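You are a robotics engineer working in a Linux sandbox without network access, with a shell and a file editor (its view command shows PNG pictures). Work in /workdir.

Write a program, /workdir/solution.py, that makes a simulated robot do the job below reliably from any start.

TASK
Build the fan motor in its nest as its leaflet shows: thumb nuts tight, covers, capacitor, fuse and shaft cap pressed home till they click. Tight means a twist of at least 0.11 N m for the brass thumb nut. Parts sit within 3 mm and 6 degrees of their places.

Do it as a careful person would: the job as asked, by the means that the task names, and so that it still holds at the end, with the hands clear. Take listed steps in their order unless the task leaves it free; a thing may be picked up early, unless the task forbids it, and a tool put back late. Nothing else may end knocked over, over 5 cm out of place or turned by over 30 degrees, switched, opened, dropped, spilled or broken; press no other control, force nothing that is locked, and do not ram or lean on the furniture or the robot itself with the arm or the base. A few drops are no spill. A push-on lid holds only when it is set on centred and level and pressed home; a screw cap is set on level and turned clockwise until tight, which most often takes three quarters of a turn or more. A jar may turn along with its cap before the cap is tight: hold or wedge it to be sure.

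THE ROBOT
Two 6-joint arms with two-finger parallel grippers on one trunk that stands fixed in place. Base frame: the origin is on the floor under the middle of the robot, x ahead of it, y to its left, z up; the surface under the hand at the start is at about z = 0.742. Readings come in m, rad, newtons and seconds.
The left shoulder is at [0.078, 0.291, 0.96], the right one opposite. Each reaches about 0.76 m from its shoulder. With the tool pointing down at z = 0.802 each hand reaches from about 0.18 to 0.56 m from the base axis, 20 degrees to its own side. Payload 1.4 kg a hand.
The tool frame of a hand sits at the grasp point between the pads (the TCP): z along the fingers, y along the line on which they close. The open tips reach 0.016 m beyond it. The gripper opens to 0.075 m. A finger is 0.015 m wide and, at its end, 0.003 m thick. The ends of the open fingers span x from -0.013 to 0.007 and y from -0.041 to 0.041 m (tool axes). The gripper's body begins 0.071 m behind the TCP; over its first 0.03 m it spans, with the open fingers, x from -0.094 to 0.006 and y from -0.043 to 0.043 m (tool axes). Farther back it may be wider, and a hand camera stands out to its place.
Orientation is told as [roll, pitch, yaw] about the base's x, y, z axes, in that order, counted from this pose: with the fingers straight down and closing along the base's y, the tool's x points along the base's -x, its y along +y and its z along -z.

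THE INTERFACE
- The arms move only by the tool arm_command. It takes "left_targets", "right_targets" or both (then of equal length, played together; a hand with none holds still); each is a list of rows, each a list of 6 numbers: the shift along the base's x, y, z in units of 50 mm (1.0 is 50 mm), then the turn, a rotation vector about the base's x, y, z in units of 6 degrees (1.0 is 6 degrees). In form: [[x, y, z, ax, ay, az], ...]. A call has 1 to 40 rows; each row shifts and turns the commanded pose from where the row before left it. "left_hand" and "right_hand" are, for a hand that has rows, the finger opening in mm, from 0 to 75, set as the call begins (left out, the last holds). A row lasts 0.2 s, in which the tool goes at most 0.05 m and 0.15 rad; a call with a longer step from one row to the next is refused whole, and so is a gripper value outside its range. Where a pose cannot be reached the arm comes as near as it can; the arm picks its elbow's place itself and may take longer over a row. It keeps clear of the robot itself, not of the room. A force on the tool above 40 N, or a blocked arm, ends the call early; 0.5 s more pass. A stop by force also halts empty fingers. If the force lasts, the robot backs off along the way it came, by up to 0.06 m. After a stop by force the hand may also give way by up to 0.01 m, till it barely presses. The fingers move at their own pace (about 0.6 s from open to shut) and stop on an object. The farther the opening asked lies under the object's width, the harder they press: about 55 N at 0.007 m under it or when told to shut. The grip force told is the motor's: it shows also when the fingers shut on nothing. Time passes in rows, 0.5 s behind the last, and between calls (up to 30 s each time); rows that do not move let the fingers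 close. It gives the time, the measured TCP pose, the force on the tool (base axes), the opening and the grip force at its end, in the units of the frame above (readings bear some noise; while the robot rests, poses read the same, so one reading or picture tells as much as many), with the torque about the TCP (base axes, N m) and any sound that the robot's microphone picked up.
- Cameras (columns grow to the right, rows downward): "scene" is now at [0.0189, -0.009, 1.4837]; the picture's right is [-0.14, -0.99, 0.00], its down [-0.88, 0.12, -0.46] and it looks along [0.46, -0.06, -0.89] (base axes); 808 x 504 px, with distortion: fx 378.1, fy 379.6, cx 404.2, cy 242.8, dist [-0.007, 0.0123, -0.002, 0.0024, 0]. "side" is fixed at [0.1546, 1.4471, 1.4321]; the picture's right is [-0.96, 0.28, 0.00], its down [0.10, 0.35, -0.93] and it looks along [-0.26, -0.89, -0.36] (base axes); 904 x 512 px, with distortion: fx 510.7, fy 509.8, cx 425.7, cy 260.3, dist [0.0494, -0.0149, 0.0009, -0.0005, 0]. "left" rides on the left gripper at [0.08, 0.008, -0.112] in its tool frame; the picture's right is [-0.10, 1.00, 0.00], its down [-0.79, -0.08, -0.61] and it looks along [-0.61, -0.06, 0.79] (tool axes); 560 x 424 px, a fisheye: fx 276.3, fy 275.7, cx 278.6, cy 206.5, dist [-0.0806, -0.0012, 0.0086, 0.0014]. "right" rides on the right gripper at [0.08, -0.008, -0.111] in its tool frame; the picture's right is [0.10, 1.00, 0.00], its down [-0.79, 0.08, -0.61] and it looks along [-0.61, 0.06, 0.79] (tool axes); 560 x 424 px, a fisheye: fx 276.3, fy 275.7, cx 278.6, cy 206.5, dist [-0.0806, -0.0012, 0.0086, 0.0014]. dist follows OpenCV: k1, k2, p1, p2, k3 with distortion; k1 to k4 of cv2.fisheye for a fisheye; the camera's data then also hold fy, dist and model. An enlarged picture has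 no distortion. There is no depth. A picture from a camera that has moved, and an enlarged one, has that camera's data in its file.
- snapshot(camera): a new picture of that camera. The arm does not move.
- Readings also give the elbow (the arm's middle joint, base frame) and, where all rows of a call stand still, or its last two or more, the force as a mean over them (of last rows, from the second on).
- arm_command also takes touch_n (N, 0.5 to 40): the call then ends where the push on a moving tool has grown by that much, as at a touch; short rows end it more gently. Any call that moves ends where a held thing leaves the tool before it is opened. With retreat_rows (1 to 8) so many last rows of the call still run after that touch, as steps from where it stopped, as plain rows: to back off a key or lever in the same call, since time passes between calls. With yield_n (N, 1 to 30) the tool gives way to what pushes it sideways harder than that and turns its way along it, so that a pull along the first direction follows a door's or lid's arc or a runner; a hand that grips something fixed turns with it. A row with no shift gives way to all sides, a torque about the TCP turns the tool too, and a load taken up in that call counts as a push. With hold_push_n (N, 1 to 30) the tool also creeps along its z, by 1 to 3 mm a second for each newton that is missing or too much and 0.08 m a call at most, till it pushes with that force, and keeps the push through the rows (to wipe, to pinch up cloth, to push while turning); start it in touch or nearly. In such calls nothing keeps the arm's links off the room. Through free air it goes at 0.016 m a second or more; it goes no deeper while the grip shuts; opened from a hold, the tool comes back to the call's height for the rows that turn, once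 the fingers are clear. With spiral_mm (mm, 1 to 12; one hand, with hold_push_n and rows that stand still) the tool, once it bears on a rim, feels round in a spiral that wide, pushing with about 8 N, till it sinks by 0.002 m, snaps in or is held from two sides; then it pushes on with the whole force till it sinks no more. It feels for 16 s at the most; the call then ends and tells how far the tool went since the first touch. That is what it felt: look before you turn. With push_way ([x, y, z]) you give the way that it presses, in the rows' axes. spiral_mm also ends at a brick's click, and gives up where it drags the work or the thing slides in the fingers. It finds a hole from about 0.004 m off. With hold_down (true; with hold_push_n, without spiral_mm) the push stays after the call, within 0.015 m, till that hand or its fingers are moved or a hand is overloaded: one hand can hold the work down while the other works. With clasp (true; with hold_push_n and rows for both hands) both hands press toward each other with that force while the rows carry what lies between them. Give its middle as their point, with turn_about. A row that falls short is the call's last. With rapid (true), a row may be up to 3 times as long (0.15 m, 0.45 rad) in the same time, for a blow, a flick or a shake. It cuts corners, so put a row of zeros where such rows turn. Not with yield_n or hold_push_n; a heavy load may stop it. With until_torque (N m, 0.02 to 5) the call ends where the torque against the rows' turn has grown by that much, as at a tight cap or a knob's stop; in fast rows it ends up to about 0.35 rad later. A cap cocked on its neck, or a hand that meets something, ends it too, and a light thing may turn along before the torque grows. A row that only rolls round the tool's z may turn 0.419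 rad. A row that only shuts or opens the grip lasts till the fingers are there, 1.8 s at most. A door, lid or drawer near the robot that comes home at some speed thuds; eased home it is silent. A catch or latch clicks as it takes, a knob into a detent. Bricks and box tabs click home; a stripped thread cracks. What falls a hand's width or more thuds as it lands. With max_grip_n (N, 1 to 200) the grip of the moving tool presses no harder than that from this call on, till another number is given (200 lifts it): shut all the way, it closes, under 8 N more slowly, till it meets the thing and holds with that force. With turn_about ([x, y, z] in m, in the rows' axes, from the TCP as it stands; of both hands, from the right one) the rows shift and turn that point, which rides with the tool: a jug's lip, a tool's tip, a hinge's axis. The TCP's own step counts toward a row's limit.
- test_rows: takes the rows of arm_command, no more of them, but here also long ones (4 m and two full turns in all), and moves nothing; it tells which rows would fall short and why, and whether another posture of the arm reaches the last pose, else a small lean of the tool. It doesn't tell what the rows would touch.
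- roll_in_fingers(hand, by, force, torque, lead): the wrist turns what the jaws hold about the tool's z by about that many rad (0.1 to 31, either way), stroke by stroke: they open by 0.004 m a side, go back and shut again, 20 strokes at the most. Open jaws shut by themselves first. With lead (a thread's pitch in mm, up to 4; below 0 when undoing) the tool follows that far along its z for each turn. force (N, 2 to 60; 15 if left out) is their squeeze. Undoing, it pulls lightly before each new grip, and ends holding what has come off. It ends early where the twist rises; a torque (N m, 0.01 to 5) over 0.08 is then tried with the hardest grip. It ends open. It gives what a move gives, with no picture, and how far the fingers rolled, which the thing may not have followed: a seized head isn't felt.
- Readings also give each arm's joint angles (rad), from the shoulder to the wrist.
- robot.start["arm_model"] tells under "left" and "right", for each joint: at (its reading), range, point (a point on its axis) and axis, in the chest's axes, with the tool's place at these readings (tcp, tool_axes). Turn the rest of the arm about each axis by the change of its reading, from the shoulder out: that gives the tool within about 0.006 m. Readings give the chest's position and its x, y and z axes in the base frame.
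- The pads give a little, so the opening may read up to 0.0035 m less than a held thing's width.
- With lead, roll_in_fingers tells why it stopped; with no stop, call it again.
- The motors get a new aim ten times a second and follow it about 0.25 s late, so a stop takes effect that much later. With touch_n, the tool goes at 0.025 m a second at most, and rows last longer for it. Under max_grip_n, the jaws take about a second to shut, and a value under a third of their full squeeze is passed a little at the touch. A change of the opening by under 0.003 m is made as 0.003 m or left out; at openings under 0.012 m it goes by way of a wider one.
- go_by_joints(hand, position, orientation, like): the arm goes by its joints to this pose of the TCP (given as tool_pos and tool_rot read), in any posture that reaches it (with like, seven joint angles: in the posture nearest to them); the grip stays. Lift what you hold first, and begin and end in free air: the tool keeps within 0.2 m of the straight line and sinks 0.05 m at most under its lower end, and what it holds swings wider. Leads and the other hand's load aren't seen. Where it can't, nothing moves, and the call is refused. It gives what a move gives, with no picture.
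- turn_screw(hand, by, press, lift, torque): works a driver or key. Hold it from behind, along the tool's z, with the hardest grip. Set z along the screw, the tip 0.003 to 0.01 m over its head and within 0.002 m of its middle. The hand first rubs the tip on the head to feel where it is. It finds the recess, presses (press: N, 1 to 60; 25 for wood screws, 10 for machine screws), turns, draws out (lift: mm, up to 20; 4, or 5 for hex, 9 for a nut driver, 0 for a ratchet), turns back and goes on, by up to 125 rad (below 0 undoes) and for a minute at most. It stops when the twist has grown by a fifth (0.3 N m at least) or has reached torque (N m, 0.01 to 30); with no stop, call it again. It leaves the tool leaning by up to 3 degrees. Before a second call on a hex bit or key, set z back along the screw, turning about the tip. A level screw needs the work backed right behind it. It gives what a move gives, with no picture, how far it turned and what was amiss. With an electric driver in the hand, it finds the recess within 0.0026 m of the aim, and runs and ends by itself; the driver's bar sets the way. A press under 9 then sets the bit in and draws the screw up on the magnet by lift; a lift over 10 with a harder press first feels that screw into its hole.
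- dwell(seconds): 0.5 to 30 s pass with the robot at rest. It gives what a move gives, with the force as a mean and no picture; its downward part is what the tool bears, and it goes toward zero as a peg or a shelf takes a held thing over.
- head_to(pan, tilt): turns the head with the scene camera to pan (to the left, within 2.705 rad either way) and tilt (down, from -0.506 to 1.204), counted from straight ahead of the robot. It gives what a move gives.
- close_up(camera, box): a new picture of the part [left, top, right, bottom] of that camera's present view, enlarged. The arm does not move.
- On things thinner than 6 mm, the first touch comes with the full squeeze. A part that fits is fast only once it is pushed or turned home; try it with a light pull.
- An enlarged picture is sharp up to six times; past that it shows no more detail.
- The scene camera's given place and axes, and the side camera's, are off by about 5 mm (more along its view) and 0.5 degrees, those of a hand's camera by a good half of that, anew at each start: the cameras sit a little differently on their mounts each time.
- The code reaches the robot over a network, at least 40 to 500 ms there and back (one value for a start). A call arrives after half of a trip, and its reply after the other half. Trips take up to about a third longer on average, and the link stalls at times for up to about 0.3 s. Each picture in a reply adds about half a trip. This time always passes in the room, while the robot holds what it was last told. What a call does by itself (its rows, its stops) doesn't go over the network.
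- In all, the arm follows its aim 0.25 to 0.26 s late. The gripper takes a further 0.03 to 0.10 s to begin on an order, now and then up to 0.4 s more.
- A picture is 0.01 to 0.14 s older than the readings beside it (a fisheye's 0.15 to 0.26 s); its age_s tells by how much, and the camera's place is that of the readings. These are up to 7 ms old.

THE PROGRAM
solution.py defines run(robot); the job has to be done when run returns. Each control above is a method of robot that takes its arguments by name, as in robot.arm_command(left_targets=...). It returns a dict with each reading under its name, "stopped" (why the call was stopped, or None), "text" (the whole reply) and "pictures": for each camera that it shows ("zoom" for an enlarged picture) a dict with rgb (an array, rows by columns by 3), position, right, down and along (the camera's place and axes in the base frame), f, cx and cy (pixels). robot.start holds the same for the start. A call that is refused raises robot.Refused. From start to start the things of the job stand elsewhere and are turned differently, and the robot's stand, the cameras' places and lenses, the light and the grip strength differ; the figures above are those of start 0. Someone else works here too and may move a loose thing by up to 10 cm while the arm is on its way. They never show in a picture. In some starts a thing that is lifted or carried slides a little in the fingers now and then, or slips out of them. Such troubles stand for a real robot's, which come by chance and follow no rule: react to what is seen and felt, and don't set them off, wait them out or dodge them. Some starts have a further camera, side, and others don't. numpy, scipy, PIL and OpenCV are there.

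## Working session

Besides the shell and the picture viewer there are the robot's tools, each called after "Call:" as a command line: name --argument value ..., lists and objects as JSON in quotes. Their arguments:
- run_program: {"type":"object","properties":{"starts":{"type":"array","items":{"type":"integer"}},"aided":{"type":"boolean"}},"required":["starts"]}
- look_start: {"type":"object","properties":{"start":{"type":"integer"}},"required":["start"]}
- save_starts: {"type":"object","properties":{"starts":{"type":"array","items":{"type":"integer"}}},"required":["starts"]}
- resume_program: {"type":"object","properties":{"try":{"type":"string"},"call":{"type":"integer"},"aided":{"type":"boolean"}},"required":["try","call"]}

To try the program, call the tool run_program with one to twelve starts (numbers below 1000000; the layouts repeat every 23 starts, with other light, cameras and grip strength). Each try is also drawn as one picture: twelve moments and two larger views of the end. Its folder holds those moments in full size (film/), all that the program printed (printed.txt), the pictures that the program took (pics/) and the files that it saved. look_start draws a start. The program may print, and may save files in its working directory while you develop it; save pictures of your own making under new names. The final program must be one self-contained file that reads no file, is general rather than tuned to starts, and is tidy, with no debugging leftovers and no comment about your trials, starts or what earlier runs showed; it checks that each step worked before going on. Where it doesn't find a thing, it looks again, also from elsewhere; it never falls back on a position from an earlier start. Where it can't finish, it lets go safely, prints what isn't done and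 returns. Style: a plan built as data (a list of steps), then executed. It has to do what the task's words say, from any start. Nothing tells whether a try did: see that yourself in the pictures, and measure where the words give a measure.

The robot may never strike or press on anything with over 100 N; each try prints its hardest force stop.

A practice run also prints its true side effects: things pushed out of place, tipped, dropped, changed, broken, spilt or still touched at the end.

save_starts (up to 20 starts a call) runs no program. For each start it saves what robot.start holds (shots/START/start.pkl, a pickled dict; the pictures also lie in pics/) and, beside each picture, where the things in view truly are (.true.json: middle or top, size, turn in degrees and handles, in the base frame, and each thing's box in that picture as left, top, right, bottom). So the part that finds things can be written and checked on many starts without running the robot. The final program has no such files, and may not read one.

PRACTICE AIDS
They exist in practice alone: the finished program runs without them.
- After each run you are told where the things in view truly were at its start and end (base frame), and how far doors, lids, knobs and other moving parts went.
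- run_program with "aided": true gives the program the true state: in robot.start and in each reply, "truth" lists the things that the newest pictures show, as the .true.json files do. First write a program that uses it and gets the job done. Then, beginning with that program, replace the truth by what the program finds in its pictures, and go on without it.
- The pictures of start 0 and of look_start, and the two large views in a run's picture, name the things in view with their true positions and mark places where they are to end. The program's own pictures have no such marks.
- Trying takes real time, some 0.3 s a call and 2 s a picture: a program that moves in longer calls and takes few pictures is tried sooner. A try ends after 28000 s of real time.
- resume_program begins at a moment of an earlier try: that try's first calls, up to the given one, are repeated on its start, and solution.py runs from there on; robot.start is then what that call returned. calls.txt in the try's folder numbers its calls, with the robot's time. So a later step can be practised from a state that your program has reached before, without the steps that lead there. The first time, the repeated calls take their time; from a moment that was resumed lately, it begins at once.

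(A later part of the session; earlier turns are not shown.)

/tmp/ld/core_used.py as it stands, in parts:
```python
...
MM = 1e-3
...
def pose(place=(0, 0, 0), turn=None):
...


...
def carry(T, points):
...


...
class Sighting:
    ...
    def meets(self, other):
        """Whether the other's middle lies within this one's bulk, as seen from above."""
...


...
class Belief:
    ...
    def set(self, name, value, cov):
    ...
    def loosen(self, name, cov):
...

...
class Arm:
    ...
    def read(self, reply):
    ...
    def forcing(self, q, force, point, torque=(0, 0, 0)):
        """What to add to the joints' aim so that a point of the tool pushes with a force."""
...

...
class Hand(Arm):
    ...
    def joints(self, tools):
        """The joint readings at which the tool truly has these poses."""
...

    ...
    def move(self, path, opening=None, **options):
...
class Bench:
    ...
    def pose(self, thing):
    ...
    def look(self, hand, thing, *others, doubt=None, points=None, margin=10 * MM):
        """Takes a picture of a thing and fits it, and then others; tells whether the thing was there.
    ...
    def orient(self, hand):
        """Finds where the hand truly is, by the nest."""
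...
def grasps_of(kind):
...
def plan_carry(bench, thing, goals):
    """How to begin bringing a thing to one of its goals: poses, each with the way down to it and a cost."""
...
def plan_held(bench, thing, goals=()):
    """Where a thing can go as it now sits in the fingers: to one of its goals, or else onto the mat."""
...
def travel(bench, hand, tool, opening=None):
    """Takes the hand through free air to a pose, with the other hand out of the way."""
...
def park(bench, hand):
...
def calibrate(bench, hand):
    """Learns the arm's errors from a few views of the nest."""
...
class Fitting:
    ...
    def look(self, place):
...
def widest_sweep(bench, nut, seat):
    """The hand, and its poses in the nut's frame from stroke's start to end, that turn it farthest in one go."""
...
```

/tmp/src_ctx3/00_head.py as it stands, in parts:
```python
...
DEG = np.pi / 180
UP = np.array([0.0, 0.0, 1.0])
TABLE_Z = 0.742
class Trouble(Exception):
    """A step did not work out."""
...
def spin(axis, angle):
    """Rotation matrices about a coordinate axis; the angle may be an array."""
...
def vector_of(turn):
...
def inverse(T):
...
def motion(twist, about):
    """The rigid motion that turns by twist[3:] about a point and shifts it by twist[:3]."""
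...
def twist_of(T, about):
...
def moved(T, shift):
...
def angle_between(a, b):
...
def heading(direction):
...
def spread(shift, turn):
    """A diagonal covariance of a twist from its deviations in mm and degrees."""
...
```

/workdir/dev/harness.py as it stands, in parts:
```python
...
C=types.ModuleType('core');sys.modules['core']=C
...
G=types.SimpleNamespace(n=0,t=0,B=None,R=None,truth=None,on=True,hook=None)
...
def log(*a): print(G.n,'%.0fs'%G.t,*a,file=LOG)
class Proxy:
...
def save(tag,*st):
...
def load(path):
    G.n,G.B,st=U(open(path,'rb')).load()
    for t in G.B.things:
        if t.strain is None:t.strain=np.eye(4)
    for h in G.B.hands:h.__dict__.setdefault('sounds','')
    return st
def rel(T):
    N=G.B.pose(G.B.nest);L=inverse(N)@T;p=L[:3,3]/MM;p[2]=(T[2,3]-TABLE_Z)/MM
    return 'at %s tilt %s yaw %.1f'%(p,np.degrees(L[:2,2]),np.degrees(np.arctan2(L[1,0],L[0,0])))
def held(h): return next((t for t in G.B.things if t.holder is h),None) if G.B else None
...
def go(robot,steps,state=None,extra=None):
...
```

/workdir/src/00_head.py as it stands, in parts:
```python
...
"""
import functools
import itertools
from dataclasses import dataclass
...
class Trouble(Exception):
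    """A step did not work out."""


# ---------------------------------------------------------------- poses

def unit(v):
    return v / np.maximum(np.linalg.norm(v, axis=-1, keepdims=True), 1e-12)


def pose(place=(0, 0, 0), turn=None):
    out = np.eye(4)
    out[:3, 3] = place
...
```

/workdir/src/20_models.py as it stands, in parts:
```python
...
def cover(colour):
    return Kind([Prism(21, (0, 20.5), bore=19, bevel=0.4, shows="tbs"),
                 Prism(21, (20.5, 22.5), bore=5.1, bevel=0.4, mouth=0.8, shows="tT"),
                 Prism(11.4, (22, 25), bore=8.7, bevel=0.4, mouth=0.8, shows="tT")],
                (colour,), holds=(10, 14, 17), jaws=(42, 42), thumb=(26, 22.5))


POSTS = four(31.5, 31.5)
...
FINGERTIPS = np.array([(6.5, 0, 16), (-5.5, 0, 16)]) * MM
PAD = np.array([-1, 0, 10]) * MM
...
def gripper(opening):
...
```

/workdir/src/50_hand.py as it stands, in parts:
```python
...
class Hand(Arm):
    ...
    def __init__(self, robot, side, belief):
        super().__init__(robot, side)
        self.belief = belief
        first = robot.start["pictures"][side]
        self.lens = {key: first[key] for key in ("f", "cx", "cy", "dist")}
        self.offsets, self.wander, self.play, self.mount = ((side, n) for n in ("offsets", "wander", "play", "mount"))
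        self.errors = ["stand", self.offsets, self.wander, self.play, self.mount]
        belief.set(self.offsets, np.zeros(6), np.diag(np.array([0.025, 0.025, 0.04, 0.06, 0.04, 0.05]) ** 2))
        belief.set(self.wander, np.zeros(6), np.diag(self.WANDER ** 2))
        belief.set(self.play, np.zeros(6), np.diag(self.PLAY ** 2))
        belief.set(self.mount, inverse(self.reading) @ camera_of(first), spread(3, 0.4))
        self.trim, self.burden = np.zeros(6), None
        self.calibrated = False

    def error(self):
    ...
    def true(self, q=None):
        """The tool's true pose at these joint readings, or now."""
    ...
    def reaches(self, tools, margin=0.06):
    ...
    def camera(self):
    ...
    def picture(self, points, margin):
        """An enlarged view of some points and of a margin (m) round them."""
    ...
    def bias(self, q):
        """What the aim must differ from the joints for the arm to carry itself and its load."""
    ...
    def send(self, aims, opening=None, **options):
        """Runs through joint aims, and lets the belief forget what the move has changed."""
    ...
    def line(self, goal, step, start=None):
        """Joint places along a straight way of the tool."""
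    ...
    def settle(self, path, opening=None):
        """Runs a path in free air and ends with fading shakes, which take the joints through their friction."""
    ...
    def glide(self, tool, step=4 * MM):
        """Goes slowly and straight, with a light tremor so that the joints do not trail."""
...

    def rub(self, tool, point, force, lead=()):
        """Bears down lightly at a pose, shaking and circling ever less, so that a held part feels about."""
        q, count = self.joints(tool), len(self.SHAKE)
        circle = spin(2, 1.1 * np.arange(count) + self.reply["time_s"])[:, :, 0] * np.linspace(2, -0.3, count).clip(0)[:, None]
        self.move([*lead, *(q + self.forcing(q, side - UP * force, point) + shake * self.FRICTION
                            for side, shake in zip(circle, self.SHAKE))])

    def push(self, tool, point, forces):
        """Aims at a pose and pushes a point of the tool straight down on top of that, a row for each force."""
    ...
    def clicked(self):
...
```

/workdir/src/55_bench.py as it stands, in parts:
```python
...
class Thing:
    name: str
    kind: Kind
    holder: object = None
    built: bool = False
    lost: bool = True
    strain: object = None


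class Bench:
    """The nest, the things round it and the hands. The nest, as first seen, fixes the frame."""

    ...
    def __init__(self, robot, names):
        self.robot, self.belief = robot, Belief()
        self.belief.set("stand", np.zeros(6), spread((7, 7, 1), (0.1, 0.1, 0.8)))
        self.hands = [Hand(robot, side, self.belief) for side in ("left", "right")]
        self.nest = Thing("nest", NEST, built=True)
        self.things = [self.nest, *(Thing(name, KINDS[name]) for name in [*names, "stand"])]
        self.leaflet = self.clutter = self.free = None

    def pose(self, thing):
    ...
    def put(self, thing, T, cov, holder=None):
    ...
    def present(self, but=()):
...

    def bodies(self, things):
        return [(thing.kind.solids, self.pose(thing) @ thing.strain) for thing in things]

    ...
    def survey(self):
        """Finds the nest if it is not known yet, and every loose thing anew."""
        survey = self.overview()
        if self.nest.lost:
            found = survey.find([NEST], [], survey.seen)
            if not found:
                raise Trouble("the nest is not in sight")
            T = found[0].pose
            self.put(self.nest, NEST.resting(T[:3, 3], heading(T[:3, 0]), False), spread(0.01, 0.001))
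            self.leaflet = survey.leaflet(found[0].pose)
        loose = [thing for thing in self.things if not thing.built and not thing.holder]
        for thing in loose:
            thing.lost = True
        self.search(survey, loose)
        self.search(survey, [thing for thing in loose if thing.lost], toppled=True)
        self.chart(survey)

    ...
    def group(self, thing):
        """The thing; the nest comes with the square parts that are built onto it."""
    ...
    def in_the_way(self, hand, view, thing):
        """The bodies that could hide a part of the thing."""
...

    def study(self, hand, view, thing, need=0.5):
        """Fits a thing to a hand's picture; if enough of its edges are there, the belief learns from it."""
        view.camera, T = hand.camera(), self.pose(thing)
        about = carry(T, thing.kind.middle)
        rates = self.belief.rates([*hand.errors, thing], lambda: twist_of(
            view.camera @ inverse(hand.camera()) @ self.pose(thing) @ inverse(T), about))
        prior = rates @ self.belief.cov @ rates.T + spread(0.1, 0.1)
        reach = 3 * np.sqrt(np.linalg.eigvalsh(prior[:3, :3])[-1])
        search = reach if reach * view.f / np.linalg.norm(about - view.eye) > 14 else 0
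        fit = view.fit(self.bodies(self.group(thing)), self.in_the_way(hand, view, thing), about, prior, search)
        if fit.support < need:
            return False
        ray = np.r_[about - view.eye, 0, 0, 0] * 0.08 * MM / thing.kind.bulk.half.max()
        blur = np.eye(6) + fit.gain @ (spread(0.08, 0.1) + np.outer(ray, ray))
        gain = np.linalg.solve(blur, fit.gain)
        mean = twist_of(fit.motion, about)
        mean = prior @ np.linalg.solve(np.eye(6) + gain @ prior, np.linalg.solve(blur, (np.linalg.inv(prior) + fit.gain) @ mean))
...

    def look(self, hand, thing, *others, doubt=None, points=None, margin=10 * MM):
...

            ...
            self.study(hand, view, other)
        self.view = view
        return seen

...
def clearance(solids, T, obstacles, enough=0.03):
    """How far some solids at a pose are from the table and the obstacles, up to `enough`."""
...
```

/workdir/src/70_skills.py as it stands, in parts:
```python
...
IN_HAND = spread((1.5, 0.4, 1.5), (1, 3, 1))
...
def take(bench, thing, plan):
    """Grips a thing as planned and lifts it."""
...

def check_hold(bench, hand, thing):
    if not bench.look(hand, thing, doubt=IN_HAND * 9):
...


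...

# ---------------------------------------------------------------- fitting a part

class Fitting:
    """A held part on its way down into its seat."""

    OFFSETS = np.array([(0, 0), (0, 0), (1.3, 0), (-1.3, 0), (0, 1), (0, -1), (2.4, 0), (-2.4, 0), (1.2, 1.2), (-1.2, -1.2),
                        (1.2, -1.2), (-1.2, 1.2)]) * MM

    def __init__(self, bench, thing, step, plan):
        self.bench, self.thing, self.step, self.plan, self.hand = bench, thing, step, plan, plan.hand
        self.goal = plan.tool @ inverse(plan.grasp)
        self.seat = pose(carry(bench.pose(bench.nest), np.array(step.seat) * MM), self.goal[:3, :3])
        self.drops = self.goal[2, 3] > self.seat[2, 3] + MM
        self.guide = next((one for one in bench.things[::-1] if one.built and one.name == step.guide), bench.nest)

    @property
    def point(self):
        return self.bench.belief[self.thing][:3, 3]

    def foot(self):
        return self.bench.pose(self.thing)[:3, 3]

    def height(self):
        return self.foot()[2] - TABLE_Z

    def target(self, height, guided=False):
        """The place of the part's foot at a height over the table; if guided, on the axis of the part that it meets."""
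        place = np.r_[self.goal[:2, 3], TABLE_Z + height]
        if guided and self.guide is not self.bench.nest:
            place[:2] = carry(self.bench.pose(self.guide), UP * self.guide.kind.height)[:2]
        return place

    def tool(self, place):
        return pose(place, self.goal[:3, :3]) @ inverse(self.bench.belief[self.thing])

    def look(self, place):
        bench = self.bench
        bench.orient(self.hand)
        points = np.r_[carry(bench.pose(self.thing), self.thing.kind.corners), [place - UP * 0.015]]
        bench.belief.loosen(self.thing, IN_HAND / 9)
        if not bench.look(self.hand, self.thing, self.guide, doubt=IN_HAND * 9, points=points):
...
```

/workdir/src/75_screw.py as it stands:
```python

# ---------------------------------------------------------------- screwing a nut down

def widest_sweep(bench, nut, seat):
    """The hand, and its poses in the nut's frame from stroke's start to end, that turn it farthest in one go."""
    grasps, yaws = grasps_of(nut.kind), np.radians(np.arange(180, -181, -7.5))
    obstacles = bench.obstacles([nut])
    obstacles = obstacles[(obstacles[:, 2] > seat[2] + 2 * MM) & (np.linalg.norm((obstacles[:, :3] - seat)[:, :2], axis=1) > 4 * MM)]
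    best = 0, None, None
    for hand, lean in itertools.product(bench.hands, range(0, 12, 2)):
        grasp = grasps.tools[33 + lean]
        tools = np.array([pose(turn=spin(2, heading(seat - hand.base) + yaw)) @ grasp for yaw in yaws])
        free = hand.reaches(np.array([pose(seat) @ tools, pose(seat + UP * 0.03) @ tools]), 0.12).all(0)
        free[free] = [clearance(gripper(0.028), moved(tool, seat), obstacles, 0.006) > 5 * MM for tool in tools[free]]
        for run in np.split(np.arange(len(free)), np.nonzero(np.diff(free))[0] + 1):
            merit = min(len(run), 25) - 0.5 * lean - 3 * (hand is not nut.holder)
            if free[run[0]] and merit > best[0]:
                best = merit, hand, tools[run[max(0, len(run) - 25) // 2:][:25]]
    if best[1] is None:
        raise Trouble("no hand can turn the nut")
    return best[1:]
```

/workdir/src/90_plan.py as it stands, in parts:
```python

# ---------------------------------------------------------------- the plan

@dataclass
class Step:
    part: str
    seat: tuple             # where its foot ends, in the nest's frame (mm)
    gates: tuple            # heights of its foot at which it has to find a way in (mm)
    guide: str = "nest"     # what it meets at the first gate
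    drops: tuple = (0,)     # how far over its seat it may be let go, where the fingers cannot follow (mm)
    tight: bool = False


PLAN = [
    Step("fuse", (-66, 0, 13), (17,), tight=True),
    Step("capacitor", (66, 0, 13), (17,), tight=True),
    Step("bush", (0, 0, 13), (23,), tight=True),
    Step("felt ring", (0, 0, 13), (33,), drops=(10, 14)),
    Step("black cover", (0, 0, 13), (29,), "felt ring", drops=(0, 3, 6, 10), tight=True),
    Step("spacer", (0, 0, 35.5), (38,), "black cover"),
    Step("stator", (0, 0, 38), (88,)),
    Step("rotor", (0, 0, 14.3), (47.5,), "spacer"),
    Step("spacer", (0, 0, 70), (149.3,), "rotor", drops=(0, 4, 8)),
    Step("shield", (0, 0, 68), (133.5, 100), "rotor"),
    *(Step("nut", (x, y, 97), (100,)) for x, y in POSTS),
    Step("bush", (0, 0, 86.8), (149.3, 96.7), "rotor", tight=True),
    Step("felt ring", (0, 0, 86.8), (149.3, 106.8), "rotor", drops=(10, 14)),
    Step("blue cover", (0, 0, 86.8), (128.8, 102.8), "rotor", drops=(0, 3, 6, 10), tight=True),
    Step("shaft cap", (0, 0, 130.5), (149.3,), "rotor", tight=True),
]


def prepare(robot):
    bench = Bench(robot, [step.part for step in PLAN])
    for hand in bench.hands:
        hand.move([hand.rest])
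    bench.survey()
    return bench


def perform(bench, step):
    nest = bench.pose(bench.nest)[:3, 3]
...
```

```bash
cd /workdir
cat > solution.py <<'E'
import sys;sys.path.insert(0,'/workdir/dev')
from harness import *
def run(robot):
    G.R=Proxy(robot);nut,plan=load('/workdir/runs/022_start0/state_x3_340.pkl');B=G.B
    seat=carry(B.pose(B.nest),np.array([31.5,-31.5,86.8])*MM)
    h,tools=widest_sweep(B,nut,seat)
    B.orient(h)
    if not B.look(h,nut):print('no nut');return
    for grip,tq in ((0,.08),(0,.12),(200,.12),(200,.12),(200,.15),(200,.2),(200,.25),(200,.3),(200,.4),(200,.6),(25,.12),(25,.2),(25,.3),(12,.12)):
        q=h.joints(pose(seat)@tools)
        s=h.move([q[0],q[0],*q],0 if grip else .027,max_grip_n=grip or 200,until_torque=tq)
        k=np.argmin(np.abs(q-h.q).sum(1))
        log('GRIP',grip,tq,'%.0f'%h.squeeze,'at',k,'T',h.wrench[5])
        h.move([h.q,h.q,*q[:k+1][::-1]],.027)
        if 'crack' in h.sounds:break
E
```

```text
(no output)
```

Call:
resume_program --try "022_start0" --call 340

```text
start 0: the program ran to its end; ended at 929 s after 30 calls; force stops 0; side effects: none; picture: runs/024_start0/film.png
truly, at the start (base frame, m): stator middle [0.415, 0.197, 0.763], turned 93.0 degrees; rotor middle [0.228, -0.089, 0.809], turned 179.0 degrees; front motor shield middle [0.378, -0.149, 0.756], turned -91.0 degrees; bronze bush middle [0.33, 0.227, 0.752], turned -24.0 degrees; felt ring middle [0.327, 0.165, 0.75], turned 34.0 degrees; red spacer middle [0.456, -0.113, 0.748], turned -16.0 degrees; bronze bush middle [0.535, 0.214, 0.752], turned -158.0 degrees; felt ring middle [0.258, 0.174, 0.75], turned -10.0 degrees; red spacer middle [0.49, 0.253, 0.748], turned -175.0 degrees; brass thumb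 nut middle [0.524, 0.01, 0.749], turned 156.0 degrees; brass thumb nut middle [0.532, -0.271, 0.749], turned -44.0 degrees; brass thumb nut middle [0.5, -0.114, 0.749], turned 82.0 degrees; brass thumb nut middle [0.311, -0.07, 0.749], turned 128.0 degrees; black bearing cover middle [0.31, 0.086, 0.754], turned -167.0 degrees; blue bearing cover middle [0.259, -0.18, 0.754], turned 12.0 degrees; black capacitor middle [0.289, 0.002, 0.751], turned 65.0 degrees
truly, at the end (base frame, m): stator middle [0.44, 0.016, 0.801], turned 90.0 degrees; rotor middle [0.44, 0.016, 0.824], turned 174.0 degrees; front motor shield middle [0.44, 0.016, 0.824], turned -90.0 degrees; bronze bush middle [0.33, 0.227, 0.752], turned -24.0 degrees; felt ring middle [0.258, 0.174, 0.75], turned -10.0 degrees; brass thumb nut middle [0.524, 0.01, 0.749], turned 156.0 degrees; brass thumb nut middle [0.532, -0.271, 0.749], turned -44.0 degrees; brass thumb nut middle [0.5, -0.114, 0.749], turned 82.0 degrees; brass thumb nut middle [0.409, -0.015, 0.836], turned 123.0 degrees; black bearing cover middle [0.44, 0.016, 0.768], turned 150.0 degrees; blue bearing cover middle [0.259, -0.18, 0.754], turned 12.0 degrees; black capacitor middle [0.289, 0.002, 0.751], turned 65.0 degrees; white thermal fuse middle [0.413, -0.262, 0.749], turned -53.0 degrees; yellow shaft cap middle [0.539, -0.081, 0.75], turned -162.0 degrees; rear motor frame middle [0.44, 0.016, 0.796], turned -90.0 degrees; drilled block middle [0.515, -0.179, 0.764], turned 90.0 degrees
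```

```bash
cd /workdir && grep -E "GRIP|STOPPED|TEXT" runs/024*/log.txt | cut -c1-220
```

```text
343 811s GRIP 0 0.08 0 at 24 T -0.02
345 822s GRIP 0 0.12 0 at 24 T 0.02
347 831s STOPPED stopped in row 6 (right hand): the torque grew by the amount asked; the commanded pose is now the measured one
347 831s GRIP 200 0.12 55 at 2 T -0.16
349 834s STOPPED stopped in row 5 (right hand): the torque grew by the amount asked; the commanded pose is now the measured one
349 834s GRIP 200 0.12 54 at 0 T -0.05
351 841s GRIP 200 0.15 39 at 24 T 0.01
353 849s STOPPED stopped in row 6 (right hand): the torque grew by the amount asked; the commanded pose is now the measured one
353 849s GRIP 200 0.2 55 at 1 T -0.14
355 853s STOPPED stopped in row 6 (right hand): the torque grew by the amount asked; the commanded pose is now the measured one
355 853s GRIP 200 0.25 55 at 1 T -0.13
357 857s STOPPED stopped in row 10 (right hand): the torque grew by the amount asked; the commanded pose is now the measured one
357 857s GRIP 200 0.3 37 at 5 T -0.04
359 864s STOPPED stopped in row 13 (right hand): the held thing left the tool; the commanded pose is now the measured one
359 864s GRIP 200 0.4 42 at 9 T 0.05
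361 871s STOPPED stopped in row 13 (right hand): the held thing left the tool; the commanded pose is now the measured one
361 871s GRIP 200 0.6 42 at 9 T 0.01
363 877s STOPPED stopped in row 9 (right hand): the torque grew by the amount asked; the commanded pose is now the measured one
363 877s GRIP 25 0.12 28 at 4 T -0.04
365 891s GRIP 25 0.2 26 at 24 T 0.1
367 906s GRIP 25 0.3 22 at 24 T 0.13
369 923s GRIP 12 0.12 12 at 24 T 0.08
```

```bash
cd /workdir
python - <<'E'
def sub(f,a,b):
    s=open(f).read(); assert s.count(a)==1,(f,a,s.count(a)); open(f,'w').write(s.replace(a,b))
sub('src/50_hand.py','''    def rub(self, tool, point, force, lead=()):
        """Bears down lightly at a pose, shaking and circling ever less, so that a held part feels about."""
        q, count = self.joints(tool), len(self.SHAKE)
        circle = spin(2, 1.1 * np.arange(count) + self.reply["time_s"])[:, :, 0] * np.linspace(2, -0.3, count).clip(0)[:, None]
''','''    def rub(self, tool, point, force, sideways, lead=()):
        """Bears down lightly at a pose, shaking and circling ever less, so that a held part feels about."""
        q, count = self.joints(tool), len(self.SHAKE)
        circle = spin(2, 1.1 * np.arange(count) + self.reply["time_s"])[:, :, 0]
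        circle *= sideways * np.linspace(1, -0.15, count).clip(0)[:, None]
''')
sub('src/50_hand.py','''        self.calibrated = False
''','''        self.calibrated = False
''')
sub('src/20_models.py','thumb=(26, 22.5)','thumb=(31, 22.5)')
sub('src/55_bench.py','''    built: bool = False
    lost: bool = True
    strain: object = None
''','''    lost: bool = True
    built: bool = False
    clicked: bool = False
    strain: object = None       # how the fingers squash it
    fitting: object = None      # how it was set in
''')
sub('src/55_bench.py','''        loose = [thing for thing in self.things if not thing.built and not thing.holder]
''','''        loose = [thing for thing in self.things if not thing.built and not thing.holder and not self.perched(thing)]
''')
sub('src/55_bench.py','''    def bodies(self, things):''','''    def last_built(self, name):
        return [thing for thing in self.built if thing.name == name][-1]

    def perched(self, thing):
        """Whether a thing is known to sit on the work, where the head camera does not look for it."""
        return not thing.lost and carry(self.pose(thing), thing.kind.corners)[:, 2].min() > TABLE_Z + 8 * MM

    def bodies(self, things):''')
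sub('src/55_bench.py','''        self.leaflet = self.clutter = self.free = None
''','''        self.built = [self.nest]
        self.leaflet = self.clutter = self.free = None
''')
s=open('src/70_skills.py').read()
head=s[:s.index('def check_hold')]
open('src/70_skills.py','w').write(head+'''def check_hold(bench, hand, thing, *others, points=None):
    """Sees how a thing sits in the fingers, also if it has swung about between them."""
    if bench.look(hand, thing, *others, doubt=IN_HAND * 9, points=points):
        return
    held = bench.belief[thing]
    if hand.width > min(thing.kind.jaws) * MM / 2:
        view = hand.picture(carry(hand.true(), PAD[None]), 2 * thing.kind.radius)
        tried = []
        for swing in np.radians(np.arange(-90, 91, 15)):
            bench.belief.set(thing, motion(np.r_[0, 0, 0, 0, swing, 0], PAD) @ held, spread((4, 0.5, 4), (2, 7, 2)))
            tried.append((bench.match(hand, view, thing)[0].support, swing))
        bench.belief.set(thing, motion(np.r_[0, 0, 0, 0, max(tried)[1], 0], PAD) @ held, spread((4, 0.5, 4), (2, 7, 2)))
        if bench.study(hand, view, thing, 0.6):
            return
    bench.belief.set(thing, held, IN_HAND * 9)
    raise Trouble(f"the {thing.name} is not in the fingers")


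def let_go(bench, hand, opening, rise, doubt=spread(0.7, 1)):
    """Opens the fingers and draws the hand straight up."""
    for thing in bench.things:
        if thing.holder is hand:
            bench.put(thing, bench.pose(thing), doubt)
    hand.burden = None
    hand.send([hand.q + hand.bias(hand.q)] * 2)
    hand.grip(opening)
    hand.glide(moved(hand.true(), UP * rise))


def set_aside(bench, thing, plan, unseen=False):
    """Sets a held thing down on the mat."""
    hand = plan.hand
    goal = plan.tool @ inverse(plan.grasp)
    travel(bench, hand, moved(goal, UP * 0.02) @ inverse(bench.belief[thing]))
    if not unseen:
        bench.belief.loosen(thing, IN_HAND)
        check_hold(bench, hand, thing)
    hand.glide(moved(goal, -UP * 4 * MM) @ inverse(bench.belief[thing]))
    let_go(bench, hand, plan.width + 14 * MM, 0.035)
    bench.put(thing, moved(goal, (bench.pose(thing) - goal)[:3, 3] * [1, 1, 0]), bench.ON_TABLE)


def fetch(bench, thing, goals):
    """Gets a thing into a hand, so that it can be brought to one of its goals."""
    for _ in range(7):
        plan = plan_carry(bench, thing, goals)
        if plan is None:
            raise Trouble(f"no grasp brings the {thing.name} to its place")
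        if not plan.hand.calibrated:
            calibrate(bench, plan.hand)
            continue
        take(bench, thing, plan)
        if plan.final:
            plan = plan_held(bench, thing, goals)
        if plan.final:
            return plan
        set_aside(bench, thing, plan)
    raise Trouble(f"the {thing.name} was taken up too often")


def clear_hands(bench):
    """Puts down what the hands hold and takes them out of the way."""
    for thing in bench.present():
        hand = thing.holder
        for unseen in (False, True):
            if thing.holder and hand.width > min(thing.kind.jaws) * MM / 2:
                with tolerated():
                    set_aside(bench, thing, plan_held(bench, thing), unseen)
        if thing.holder and hand.width <= min(thing.kind.jaws) * MM / 2:
            thing.holder, thing.lost, hand.burden = None, True, None
    for hand in bench.hands:
        park(bench, hand)
''')
open('src/72_fitting.py','w').write('''

# ---------------------------------------------------------------- fitting a part

class Fitting:
    """A held part on its way down into its seat."""

    OFFSETS = np.array([(0, 0), (0, 0), (1.3, 0), (-1.3, 0), (0, 1), (0, -1), (2.4, 0), (-2.4, 0), (1.2, 1.2), (-1.2, -1.2),
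                        (1.2, -1.2), (-1.2, 1.2)]) * MM

    def __init__(self, bench, thing, step, plan):
        self.bench, self.thing, self.step, self.plan, self.hand = bench, thing, step, plan, plan.hand
        self.goal = plan.tool @ inverse(plan.grasp)
        self.seat = pose(carry(bench.pose(bench.nest), np.array(step.seat) * MM), self.goal[:3, :3])
        self.drops = self.goal[2, 3] > self.seat[2, 3] + MM
        self.guide = bench.last_built(step.guide)

    @property
    def point(self):
        return self.bench.belief[self.thing][:3, 3]

    def foot(self):
        return self.bench.pose(self.thing)[:3, 3]

    def height(self):
        return self.foot()[2] - TABLE_Z

    def target(self, height, guided=False):
        """The place of the part's foot at a height over the table; if guided, on the axis of the part that it meets."""
        place = np.r_[self.goal[:2, 3], TABLE_Z + height]
        if guided and self.guide is not self.bench.nest:
            place[:2] = carry(self.bench.pose(self.guide), UP * self.guide.kind.height)[:2]
        return place

    def tool(self, place):
        return pose(place, self.goal[:3, :3]) @ inverse(self.bench.belief[self.thing])

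    def look(self, place):
        bench = self.bench
        bench.orient(self.hand)
        bench.belief.loosen(self.thing, IN_HAND / 9)
        points = np.r_[carry(bench.pose(self.thing), self.thing.kind.corners), [place - UP * 0.015]]
        check_hold(bench, self.hand, self.thing, self.guide, points=points)

    def line_up(self, height):
        for _ in range(4):
            self.look(self.target(height, True))
            over = self.target(height + 8 * MM, True)
            if clearance(gripper(self.hand.width), self.tool(self.goal[:3, 3]), self.bench.obstacles(), 0) < -4 * MM:
                raise Trouble(f"the {self.thing.name} has moved in the fingers")
            tilt = np.linalg.norm(vector_of(self.bench.pose(self.thing) @ inverse(self.goal)))
            if np.linalg.norm((self.foot() - over) * [1, 1, 0.5]) < 3.5 * MM and tilt < 2 * DEG:
                break
            self.hand.settle(self.hand.line(self.tool(over), 0.01))

    def enter(self, gate, depth, guided):
        """Rubs the part about on the rim of a gate until it sinks in."""
        hand, extra = self.hand, np.zeros(3)
        sight = spin(2, heading(self.foot() - hand.camera()[:3, 3]))[:, :2]
        lead = hand.line(self.tool(self.target(gate, guided)), 3 * MM)
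        for k, offset in enumerate(np.tile(self.OFFSETS, (2, 1))):
            place = self.target(gate, guided) + sight @ offset
            hand.rub(self.tool(place + extra), self.point, 1.5 + 0.05 * k, min(0.9 + 0.3 * k, 2), lead)
            self.look(place)
            aside = np.linalg.norm((self.foot() - self.target(gate, guided))[:2])
            if aside < 4 * MM and self.height() < gate - depth:
                return
            if aside < 4 * MM or self.height() > gate + MM:
                lead, extra = (), np.clip(extra + (place - self.foot()) * [0.5, 0.5, 0], -4 * MM, 4 * MM)
            else:
                over = self.tool(self.target(gate + 8 * MM, guided))
                hand.glide(moved(hand.true(), UP * (gate + 8 * MM - self.height())))
                lead = [*hand.line(over, 3 * MM), *hand.line(self.tool(place), 3 * MM, over)]
        raise Trouble(f"the {self.thing.name} does not go in")

    def lower(self, height, force):
        """Lets the part down to a height, where it bears on what it meets."""
        tool = self.tool(self.target(height))
        self.hand.rub(tool, self.point, force, 0.75 * force, self.hand.line(tool, 3 * MM))

    def run(self):
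        gates, end = np.array(self.step.gates) * MM, self.goal[2, 3] - TABLE_Z
        top = max(self.step.top * MM, end)
        travel(self.bench, self.hand, self.tool(self.target(top + 12 * MM, True)))
        try:
            self.line_up(top)
            for k, gate in enumerate(gates[gates > end + 2 * MM]):
                self.enter(gate, min(2 * MM, (gate - end) / 2), k == 0)
            self.lower(end, 0 if self.drops else 2)
        except Trouble:
            self.hand.glide(moved(self.hand.true(), UP * max(0, top + 12 * MM - self.height())))
            raise

    def inspect(self):
        """Looks at the part once it is let go; tells how far over its seat it is, and how much it leans."""
        bench, hand, thing = self.bench, self.hand, self.thing
        hand.settle([hand.q])
        bench.orient(hand)
        bench.put(thing, self.seat, spread((0.8, 0.8, 2), (2, 2, 1)))
        if not bench.look(hand, thing, doubt=spread(3, 6)):
            thing.lost = True
            raise Trouble(f"the {thing.name} is not in its seat")
        return self.foot()[2] - self.seat[2, 3], angle_between(bench.pose(thing)[:3, 2], UP)

    def thumb(self, most):
        """Presses on the part, which was let go, with the fingertips."""
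        bench, hand, turn = self.bench, self.hand, self.plan.tool[:3, :3]
        opening, height = np.array(self.thing.kind.thumb) * MM
        tip = FINGERTIPS[np.argmin(FINGERTIPS @ turn[2])]
        touch = pose(carry(bench.pose(self.thing), UP * height) - turn @ tip, turn)
        if np.linalg.norm((touch - hand.true())[:3, 3]) > 0.05:
            travel(bench, hand, moved(touch, UP * 0.06), self.plan.opening)
        hand.settle(hand.line(moved(touch, UP * 8 * MM), 0.008))
        hand.grip(opening)
        bench.orient(hand)
        hand.sounds = ""
        hand.rub(touch, tip, 1.5, 0, hand.line(touch, 3 * MM))
        self.press(touch, tip, most)
        hand.grip(self.plan.opening)
        hand.glide(moved(touch, UP * 0.02))

    def press(self, tool, point, most):
        """Pushes a point of the tool down ever harder, until there is a click; then eases off."""
        hand, force = self.hand, 0
        while force < most and not hand.clicked():
            force = 0 if hand.push(tool, point, np.linspace(force, force + 4, 4)[1:]) else force + 4
            if not force:
                break
        hand.push(tool, point, np.linspace(force, 0, 4))
        self.thing.clicked |= hand.clicked()
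''')
open('src/75_screw.py','w').write('''

# ---------------------------------------------------------------- screwing a nut down

TIGHT = 0.14        # N m
NUT_GRIP = 40       # N; the fingers slip on a tight nut before its thread is harmed
STROKE_STEP = 7.5 * DEG


def widest_stroke(bench, nut, seat):
    """The hand that can turn a nut farthest in one go, and its poses from the stroke's start to its end."""
    grasps, yaws = grasps_of(nut.kind), np.arange(np.pi, -np.pi, -STROKE_STEP)
    obstacles = bench.obstacles([nut])
    obstacles = obstacles[(obstacles[:, 2] > seat[2] + 2 * MM) & (np.linalg.norm((obstacles[:, :3] - seat)[:, :2], axis=1) > 4 * MM)]
    best = -np.inf, None, None
    for hand, lean in itertools.product(bench.hands, range(12)):
        grasp = moved(grasps.tools[33 + lean], -UP * 1.5 * MM)
        tools = np.array([pose(seat, spin(2, heading(seat - hand.base) + yaw)) @ grasp for yaw in yaws])
        free = hand.reaches(np.array([tools, pose(UP * 0.03) @ tools]), 0.1).all(0)
        free[free] = [clearance(gripper(0.026), tool, obstacles, 0.005) > 4 * MM for tool in tools[free]]
        for run in np.split(np.arange(len(free)), np.nonzero(np.diff(free))[0] + 1):
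            run = run[max(0, len(run) - 25) // 2:][:25]
            merit = np.log(len(run)) - 0.02 * lean - 0.25 * (hand is not nut.fitting.hand)
            if free[run[0]] and len(run) > 3 and merit > best[0]:
                best = merit, hand, tools[run]
    if best[1] is None:
        raise Trouble("no hand can turn the nut")
    return best[1:]


def screw_down(bench, nut, seat):
    """Turns a nut clockwise, stroke by stroke, until it is down and twice withstands the twist."""
    hand, tools = widest_stroke(bench, nut, seat)
    if not hand.calibrated:
        calibrate(bench, hand)
    opening = (nut.kind.jaws[0] + 8) * MM

    def height():
        bench.orient(hand)
        bench.belief.loosen(nut, spread((0.1, 0.1, 1.5), 0.3))
        if not bench.look(hand, nut, doubt=spread((0.5, 0.5, 3), 2)):
            raise Trouble("the nut is not on its post")
        return bench.pose(nut)[2, 3] - seat[2]

    def stroke(path, **options):
        aims = [q + hand.forcing(q, -UP, PAD) for q in path]
        return hand.move([aims[0], *aims], 0, max_grip_n=NUT_GRIP, **options)

    travel(bench, hand, moved(tools[0], UP * 0.028), opening)
    try:
        height()
        hand.glide(tools[0])
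        turned, firm, lag = 0, 0, np.zeros(6)
        while firm < 2 or height() > 1.5 * MM:
            if turned > 11 * 2 * np.pi or firm > 4:
                raise Trouble("the nut does not come tight")
            path = hand.joints(tools)
            stopped = stroke(path, until_torque=TIGHT)
            reached = np.abs(path - hand.q).sum(1).argmin()
            firm = firm + 1 if stopped and "torque" in stopped else 0
            hand.move([hand.q, hand.q, *(path[reached::-1] + lag)], opening)
            lag = np.clip(lag + 0.5 * (path[0] - hand.q), -2 * np.abs(hand.FRICTION), 2 * np.abs(hand.FRICTION))
            before, turned = turned, turned + max(reached, 3) * STROKE_STEP
            if before // (4 * np.pi) < turned // (4 * np.pi):
                height()
        stroke(np.linspace(*hand.joints(tools[[0, 2]]), 6))
    finally:
        hand.send([hand.aim] * 2, opening, max_grip_n=200)
        hand.glide(moved(hand.true(), UP * 0.028))
''')
open('src/90_plan.py','w').write('''

# ---------------------------------------------------------------- the plan

@dataclass
class Place:
    """Fetch a part and set it into its seat."""
    part: str
    seat: tuple             # where its foot ends, in the nest's frame (mm)
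    gates: tuple            # heights of its foot at which it has to find a way in (mm)
    guide: str = "nest"     # what it meets at the first gate
    over: float = 0.0       # the height of what it must be lifted over, if that is above the first gate (mm)
    drops: tuple = (0,)     # how far over its seat it may be let go, where the fingers cannot follow (mm)
    tight: bool = False     # whether it has to be pushed in

    def __str__(self):
        return f"set the {self.part} in"

    @property
    def top(self):
        return max(self.over, self.gates[0])

    def goals(self, bench):
        seat = bench.pose(bench.nest) @ pose(np.array(self.seat) * MM)
        return [(moved(seat, UP * drop * MM), (self.top - self.seat[2] - drop + 14) * MM, drop / 3) for drop in self.drops]

    def do(self, bench):
        thing = bench.nearest_loose(self.part)
        plan = fetch(bench, thing, self.goals(bench))
        plan.hand.sounds = ""
        fitting = thing.fitting = Fitting(bench, thing, self, plan)
        fitting.run()
        if self.tight and not fitting.drops:
            fitting.press(fitting.tool(fitting.seat[:3, 3]), fitting.point, 24)
        let_go(bench, plan.hand, plan.opening, 0.025)
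        height, lean = fitting.inspect()
        if height > (12 if self.tight else 2.5) * MM or lean > 5 * DEG:
            raise Trouble(f"the {self.part} does not sit right")
        thing.built = True
        bench.built.append(thing)


@dataclass
class Press:
    """Press a part home, if it is not yet: till it clicks or, if it has no catch, till it is seen to be down."""
    part: str
    clicks: bool = True

    def __str__(self):
        return f"press the {self.part} home"

    def do(self, bench):
        thing = bench.last_built(self.part)
        for most in (28, 32, 36, None):
            if thing.clicked if self.clicks else thing.fitting.foot()[2] - thing.fitting.seat[2, 3] < 1.5 * MM:
                return
            if most is None:
                raise Trouble(f"the {self.part} does not go home")
            thing.fitting.thumb(most)
            thing.fitting.inspect()


@dataclass
class Screw:
    """Screw the nut that was set on last down tight."""
    seat: tuple

    def __str__(self):
        return "screw the thumb nut tight"

    def do(self, bench):
        screw_down(bench, bench.last_built("nut"), carry(bench.pose(bench.nest), np.array(self.seat) * MM))


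SHAFT_TOP = 149.3
PLAN = [
    Place("fuse", (-66, 0, 13), (17,), tight=True), Press("fuse"),
    Place("capacitor", (66, 0, 13), (17,), tight=True), Press("capacitor"),
    Place("bush", (0, 0, 13), (23,), tight=True), Press("bush", clicks=False),
    Place("felt ring", (0, 0, 13), (33,), drops=(10, 14)),
    Place("black cover", (0, 0, 13), (29,), "felt ring", drops=(0, 3, 6, 10), tight=True), Press("black cover"),
    Place("spacer", (0, 0, 35.5), (38,), "black cover"),
    Place("stator", (0, 0, 38), (88,)),
    Place("rotor", (0, 0, 14.3), (47.5,), "spacer", over=80),
    Place("spacer", (0, 0, 70), (SHAFT_TOP,), "rotor", drops=(0, 4, 8)),
    Place("shield", (0, 0, 68), (133.5, 100), "rotor", over=SHAFT_TOP),
    *(step for x, y in POSTS for step in (Place("nut", (x, y, 92.3), (100,)), Screw((x, y, 86.8)))),
    Place("bush", (0, 0, 86.8), (SHAFT_TOP, 96.7), "rotor", tight=True), Press("bush", clicks=False),
    Place("felt ring", (0, 0, 86.8), (106.8,), "rotor", over=SHAFT_TOP, drops=(10, 14)),
    Place("blue cover", (0, 0, 86.8), (128.8, 102.8), "rotor", over=SHAFT_TOP, drops=(0, 3, 6, 10), tight=True),
    Press("blue cover"),
    Place("shaft cap", (0, 0, 130.5), (SHAFT_TOP,), "rotor", tight=True), Press("shaft cap"),
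]


def prepare(robot):
    bench = Bench(robot, [step.part for step in PLAN if isinstance(step, Place)])
    for hand in bench.hands:
        hand.move([hand.rest])
    bench.survey()
    return bench


def perform(bench, step):
    """Does a step, with a fresh look at the table after each mishap; tells whether it worked."""
    for _ in range(5):
        with tolerated():
            step.do(bench)
            return True
        clear_hands(bench)
        bench.survey()
    return False


def run(robot):
    bench = prepare(robot)
    for k, step in enumerate(PLAN):
        if not perform(bench, step):
            print("Not done:", "; ".join(map(str, PLAN[k:])))
            break
    clear_hands(bench)
''')
sub('src/00_head.py','''    """A step did not work out."""
''','''    """A step did not work out."""


@contextlib.contextmanager
def tolerated():
    """Reports a trouble and goes on."""
    try:
        yield
    except Trouble as trouble:
        print("Trouble:", trouble)
''')
sub('src/00_head.py','import functools\n','import contextlib\nimport functools\n')
sub('src/55_bench.py','''    def last_built(self, name):''','''    def nearest_loose(self, name):
        loose = [thing for thing in self.present() if thing.name == name and not thing.built]
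        if not loose:
            raise Trouble(f"no {name} is in sight")
        return min(loose, key=lambda thing: np.linalg.norm((self.pose(thing) - self.pose(self.nest))[:3, 3]))

    def last_built(self, name):''')
sub('src/55_bench.py','''    def study(self, hand, view, thing, need=0.5):
        """Fits a thing to a hand's picture; if enough of its edges are there, the belief learns from it."""
''','''    def match(self, hand, view, thing):
        """Fits a thing to a hand's picture; also gives how its pose there hangs on the belief, and its spread."""
''')
sub('src/55_bench.py','''        fit = view.fit(self.bodies(self.group(thing)), self.in_the_way(hand, view, thing), about, prior, search)
        if fit.support < need:
            return False
        ray = np.r_[about - view.eye, 0, 0, 0]''','''        return view.fit(self.bodies(self.group(thing)), self.in_the_way(hand, view, thing), about, prior, search), rates, prior

    def study(self, hand, view, thing, need=0.5):
        """Lets the belief learn from a hand's picture of a thing, if enough of its edges are there."""
        fit, rates, prior = self.match(hand, view, thing)
        if fit.support < need:
            return False
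        ray = np.r_[fit.about - view.eye, 0, 0, 0]''')
sub('src/55_bench.py','mean = twist_of(fit.motion, about)','mean = twist_of(fit.motion, fit.about)')
sub('src/55_bench.py','''        self.view = view
''','')
# harness
sub('dev/harness.py','''    for h in G.B.hands:h.__dict__.setdefault('sounds','')
''','''    for h in G.B.hands:h.__dict__.setdefault('sounds','')
    if not hasattr(G.B,'built'):
        G.B.built=[t for t in G.B.things if t.built]
        for t in G.B.things:t.clicked=False;t.fitting=None
''')
s=open('dev/harness.py').read()
s=s[:s.index('def go(')]+'''def go(robot,steps,state=None,extra=None,fix=None):
    G.R=Proxy(robot);k=-1
    try:
        if state:
            import glob
            st=load(sorted(glob.glob(f'/workdir/runs/{state[0]}*/state_*_{state[1]}.pkl'))[-1])
            if st:
                f=C.fetch
                def once(*a,**kw): C.fetch=f;return st[1]
                C.fetch=once;G.B.nearest_loose=lambda name:(G.B.__dict__.pop('nearest_loose'),st[0])[1]
            if fix:fix(G.B)
        else: G.B=C.prepare(G.R)
        for k in steps:
            G.k=k
            if 'nearest_loose' not in G.B.__dict__:save('s%02d'%k)
            log('==== STEP',k,PLAN[k])
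            if not C.perform(G.B,PLAN[k]):print('GAVE UP at',k,PLAN[k],'call',G.n);return
        save('s%02d'%(k+1))
        if extra:extra(G.B)
        print('done',G.n,'calls')
    except Exception as e:
        log(traceback.format_exc());print('FAIL at call',G.n,repr(e)[:200])
'''
open('dev/harness.py','w').write(s)
E
python dev/build.py; cat dev/build.py; cat > /tmp/t.py <<'E'
exec(open('/workdir/dev/ld.py').read())
from builtins import print
for k,s in enumerate(PLAN):print(k,s,end='; ')
B,(nut,plan)=st('022',340)
nut.fitting=plan
for x,y in POSTS:
    seat=carry(B.pose(B.nest),np.array([x,y,86.8])*MM);t=time.time()
    h,tools=widest_stroke(B,nut,seat);print(h.side,len(tools),np.degrees(np.arccos(-tools[0,2,2])),time.time()-t)
E
python /tmp/t.py
```

```text
import glob,sys
src=''.join(open(f).read() for f in sorted(glob.glob('/workdir/src/*.py')))
open('/workdir/dev/core.py','w').write(src.rstrip()+'\n')
0 set the fuse in; 1 press the fuse home; 2 set the capacitor in; 3 press the capacitor home; 4 set the bush in; 5 press the bush home; 6 set the felt ring in; 7 set the black cover in; 8 press the black cover home; 9 set the spacer in; 10 set the stator in; 11 set the rotor in; 12 set the spacer in; 13 set the shield in; 14 set the nut in; 15 screw the thumb nut tight; 16 set the nut in; 17 screw the thumb nut tight; 18 set the nut in; 19 screw the thumb nut tight; 20 set the nut in; 21 screw the thumb nut tight; 22 set the bush in; 23 press the bush home; 24 set the felt ring in; 25 set the blue cover in; 26 press the blue cover home; 27 set the shaft cap in; 28 press the shaft cap home; left 9 15.999999999999995 0.16808700561523438
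left 11 36.0 0.1234591007232666
left 25 36.0 0.18972134590148926
right 25 32.0 0.19146513938903809
```

```bash
cd /workdir && sed -i 's/(133.5, 100), "rotor", over=SHAFT_TOP)/(133.5, 100), "rotor")/' src/90_plan.py && python dev/build.py
cat > solution.py <<'E'
import sys;sys.path.insert(0,'/workdir/dev')
from harness import *
def run(robot):
    G.R=Proxy(robot);nut,plan=load('/workdir/runs/022_start0/state_x3_340.pkl');B=G.B
    nut.built=True;B.built.append(nut);nut.fitting=types.SimpleNamespace(hand=B.hands[1])
    save('x');import shutil;os.makedirs('/workdir/runs/tmp',exist_ok=True);shutil.copy('state_x_340.pkl','/workdir/runs/tmp/')
    go(robot,[21,*range(14,20),*range(22,29)],state=('tmp',340))
E
```

```text
(no output)
```

Call:
resume_program --try "022_start0" --call 340

```text
start 0: the program ran to its end; ended at 1353 s after 205 calls; force stops 0; side effects: none; picture: runs/025_start0/film.png
truly, at the start (base frame, m): stator middle [0.415, 0.197, 0.763], turned 93.0 degrees; rotor middle [0.228, -0.089, 0.809], turned 179.0 degrees; front motor shield middle [0.378, -0.149, 0.756], turned -91.0 degrees; bronze bush middle [0.33, 0.227, 0.752], turned -24.0 degrees; felt ring middle [0.327, 0.165, 0.75], turned 34.0 degrees; red spacer middle [0.456, -0.113, 0.748], turned -16.0 degrees; bronze bush middle [0.535, 0.214, 0.752], turned -158.0 degrees; felt ring middle [0.258, 0.174, 0.75], turned -10.0 degrees; red spacer middle [0.49, 0.253, 0.748], turned -175.0 degrees; brass thumb nut middle [0.524, 0.01, 0.749], turned 156.0 degrees; brass thumb nut middle [0.532, -0.271, 0.749], turned -44.0 degrees; brass thumb nut middle [0.5, -0.114, 0.749], turned 82.0 degrees; brass thumb nut middle [0.311, -0.07, 0.749], turned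 128.0 degrees; black bearing cover middle [0.31, 0.086, 0.754], turned -167.0 degrees; blue bearing cover middle [0.259, -0.18, 0.754], turned 12.0 degrees; black capacitor middle [0.289, 0.002, 0.751], turned 65.0 degrees
truly, at the end (base frame, m): stator middle [0.439, 0.017, 0.801], turned 90.0 degrees; rotor middle [0.439, 0.017, 0.824], turned 174.0 degrees; front motor shield middle [0.439, 0.017, 0.824], turned -90.0 degrees; bronze bush middle [0.33, 0.227, 0.752], turned -24.0 degrees; felt ring middle [0.258, 0.174, 0.75], turned -10.0 degrees; red spacer middle [0.439, 0.017, 0.817], turned -162.0 degrees; brass thumb nut middle [0.471, -0.015, 0.836], turned 87.0 degrees; brass thumb nut middle [0.532, -0.271, 0.749], turned -44.0 degrees; brass thumb nut middle [0.5, -0.114, 0.749], turned 82.0 degrees; brass thumb nut middle [0.408, -0.015, 0.836], turned 142.0 degrees; black bearing cover middle [0.439, 0.017, 0.768], turned 150.0 degrees; blue bearing cover middle [0.259, -0.18, 0.754], turned 12.0 degrees; black capacitor middle [0.289, 0.002, 0.751], turned 65.0 degrees; white thermal fuse middle [0.413, -0.262, 0.749], turned -53.0 degrees; yellow shaft cap middle [0.539, -0.081, 0.75], turned -162.0 degrees; dish middle [0.275, -0.671, 0.748], turned -90.0 degrees
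FAIL at call 545 KeyError('scene')
```

```bash
cd /workdir && grep -E "STEP|PRINT|STOPPED|TEXT|PLAN|Error" runs/025*/log.txt | cut -c1-130 | sed 's/; the commanded.*//'
```

```text
340 0s ==== STEP 21 screw the thumb nut tight
349 841s STOPPED stopped in row 4 (right hand): the torque grew by the amount asked
351 845s STOPPED stopped in row 6 (right hand): the torque grew by the amount asked
357 852s ==== STEP 14 set the nut in
357 852s PLAN nut right pitch 40>40 final True cost 4.7 open 32 goal at [31.5 31.5 92.3] tilt [ 0. -0.] yaw -0.0
368 876s PLAN nut right pitch 41>41 final True cost 0.9 open 24 goal at [31.5 31.5 92.3] tilt [-0.  0.] yaw 15.0
428 982s ==== STEP 15 screw the thumb nut tight
457 1072s STOPPED stopped in row 6 (right hand): the torque grew by the amount asked
461 1083s STOPPED stopped in row 4 (right hand): the torque grew by the amount asked
463 1088s STOPPED stopped in row 9 (right hand): the held thing left the tool
544 1346s PRINT Trouble: the nut does not come tight
    if not C.perform(G.B,PLAN[k]):print('GAVE UP at',k,PLAN[k],'call',G.n);return
KeyError: 'scene'
```

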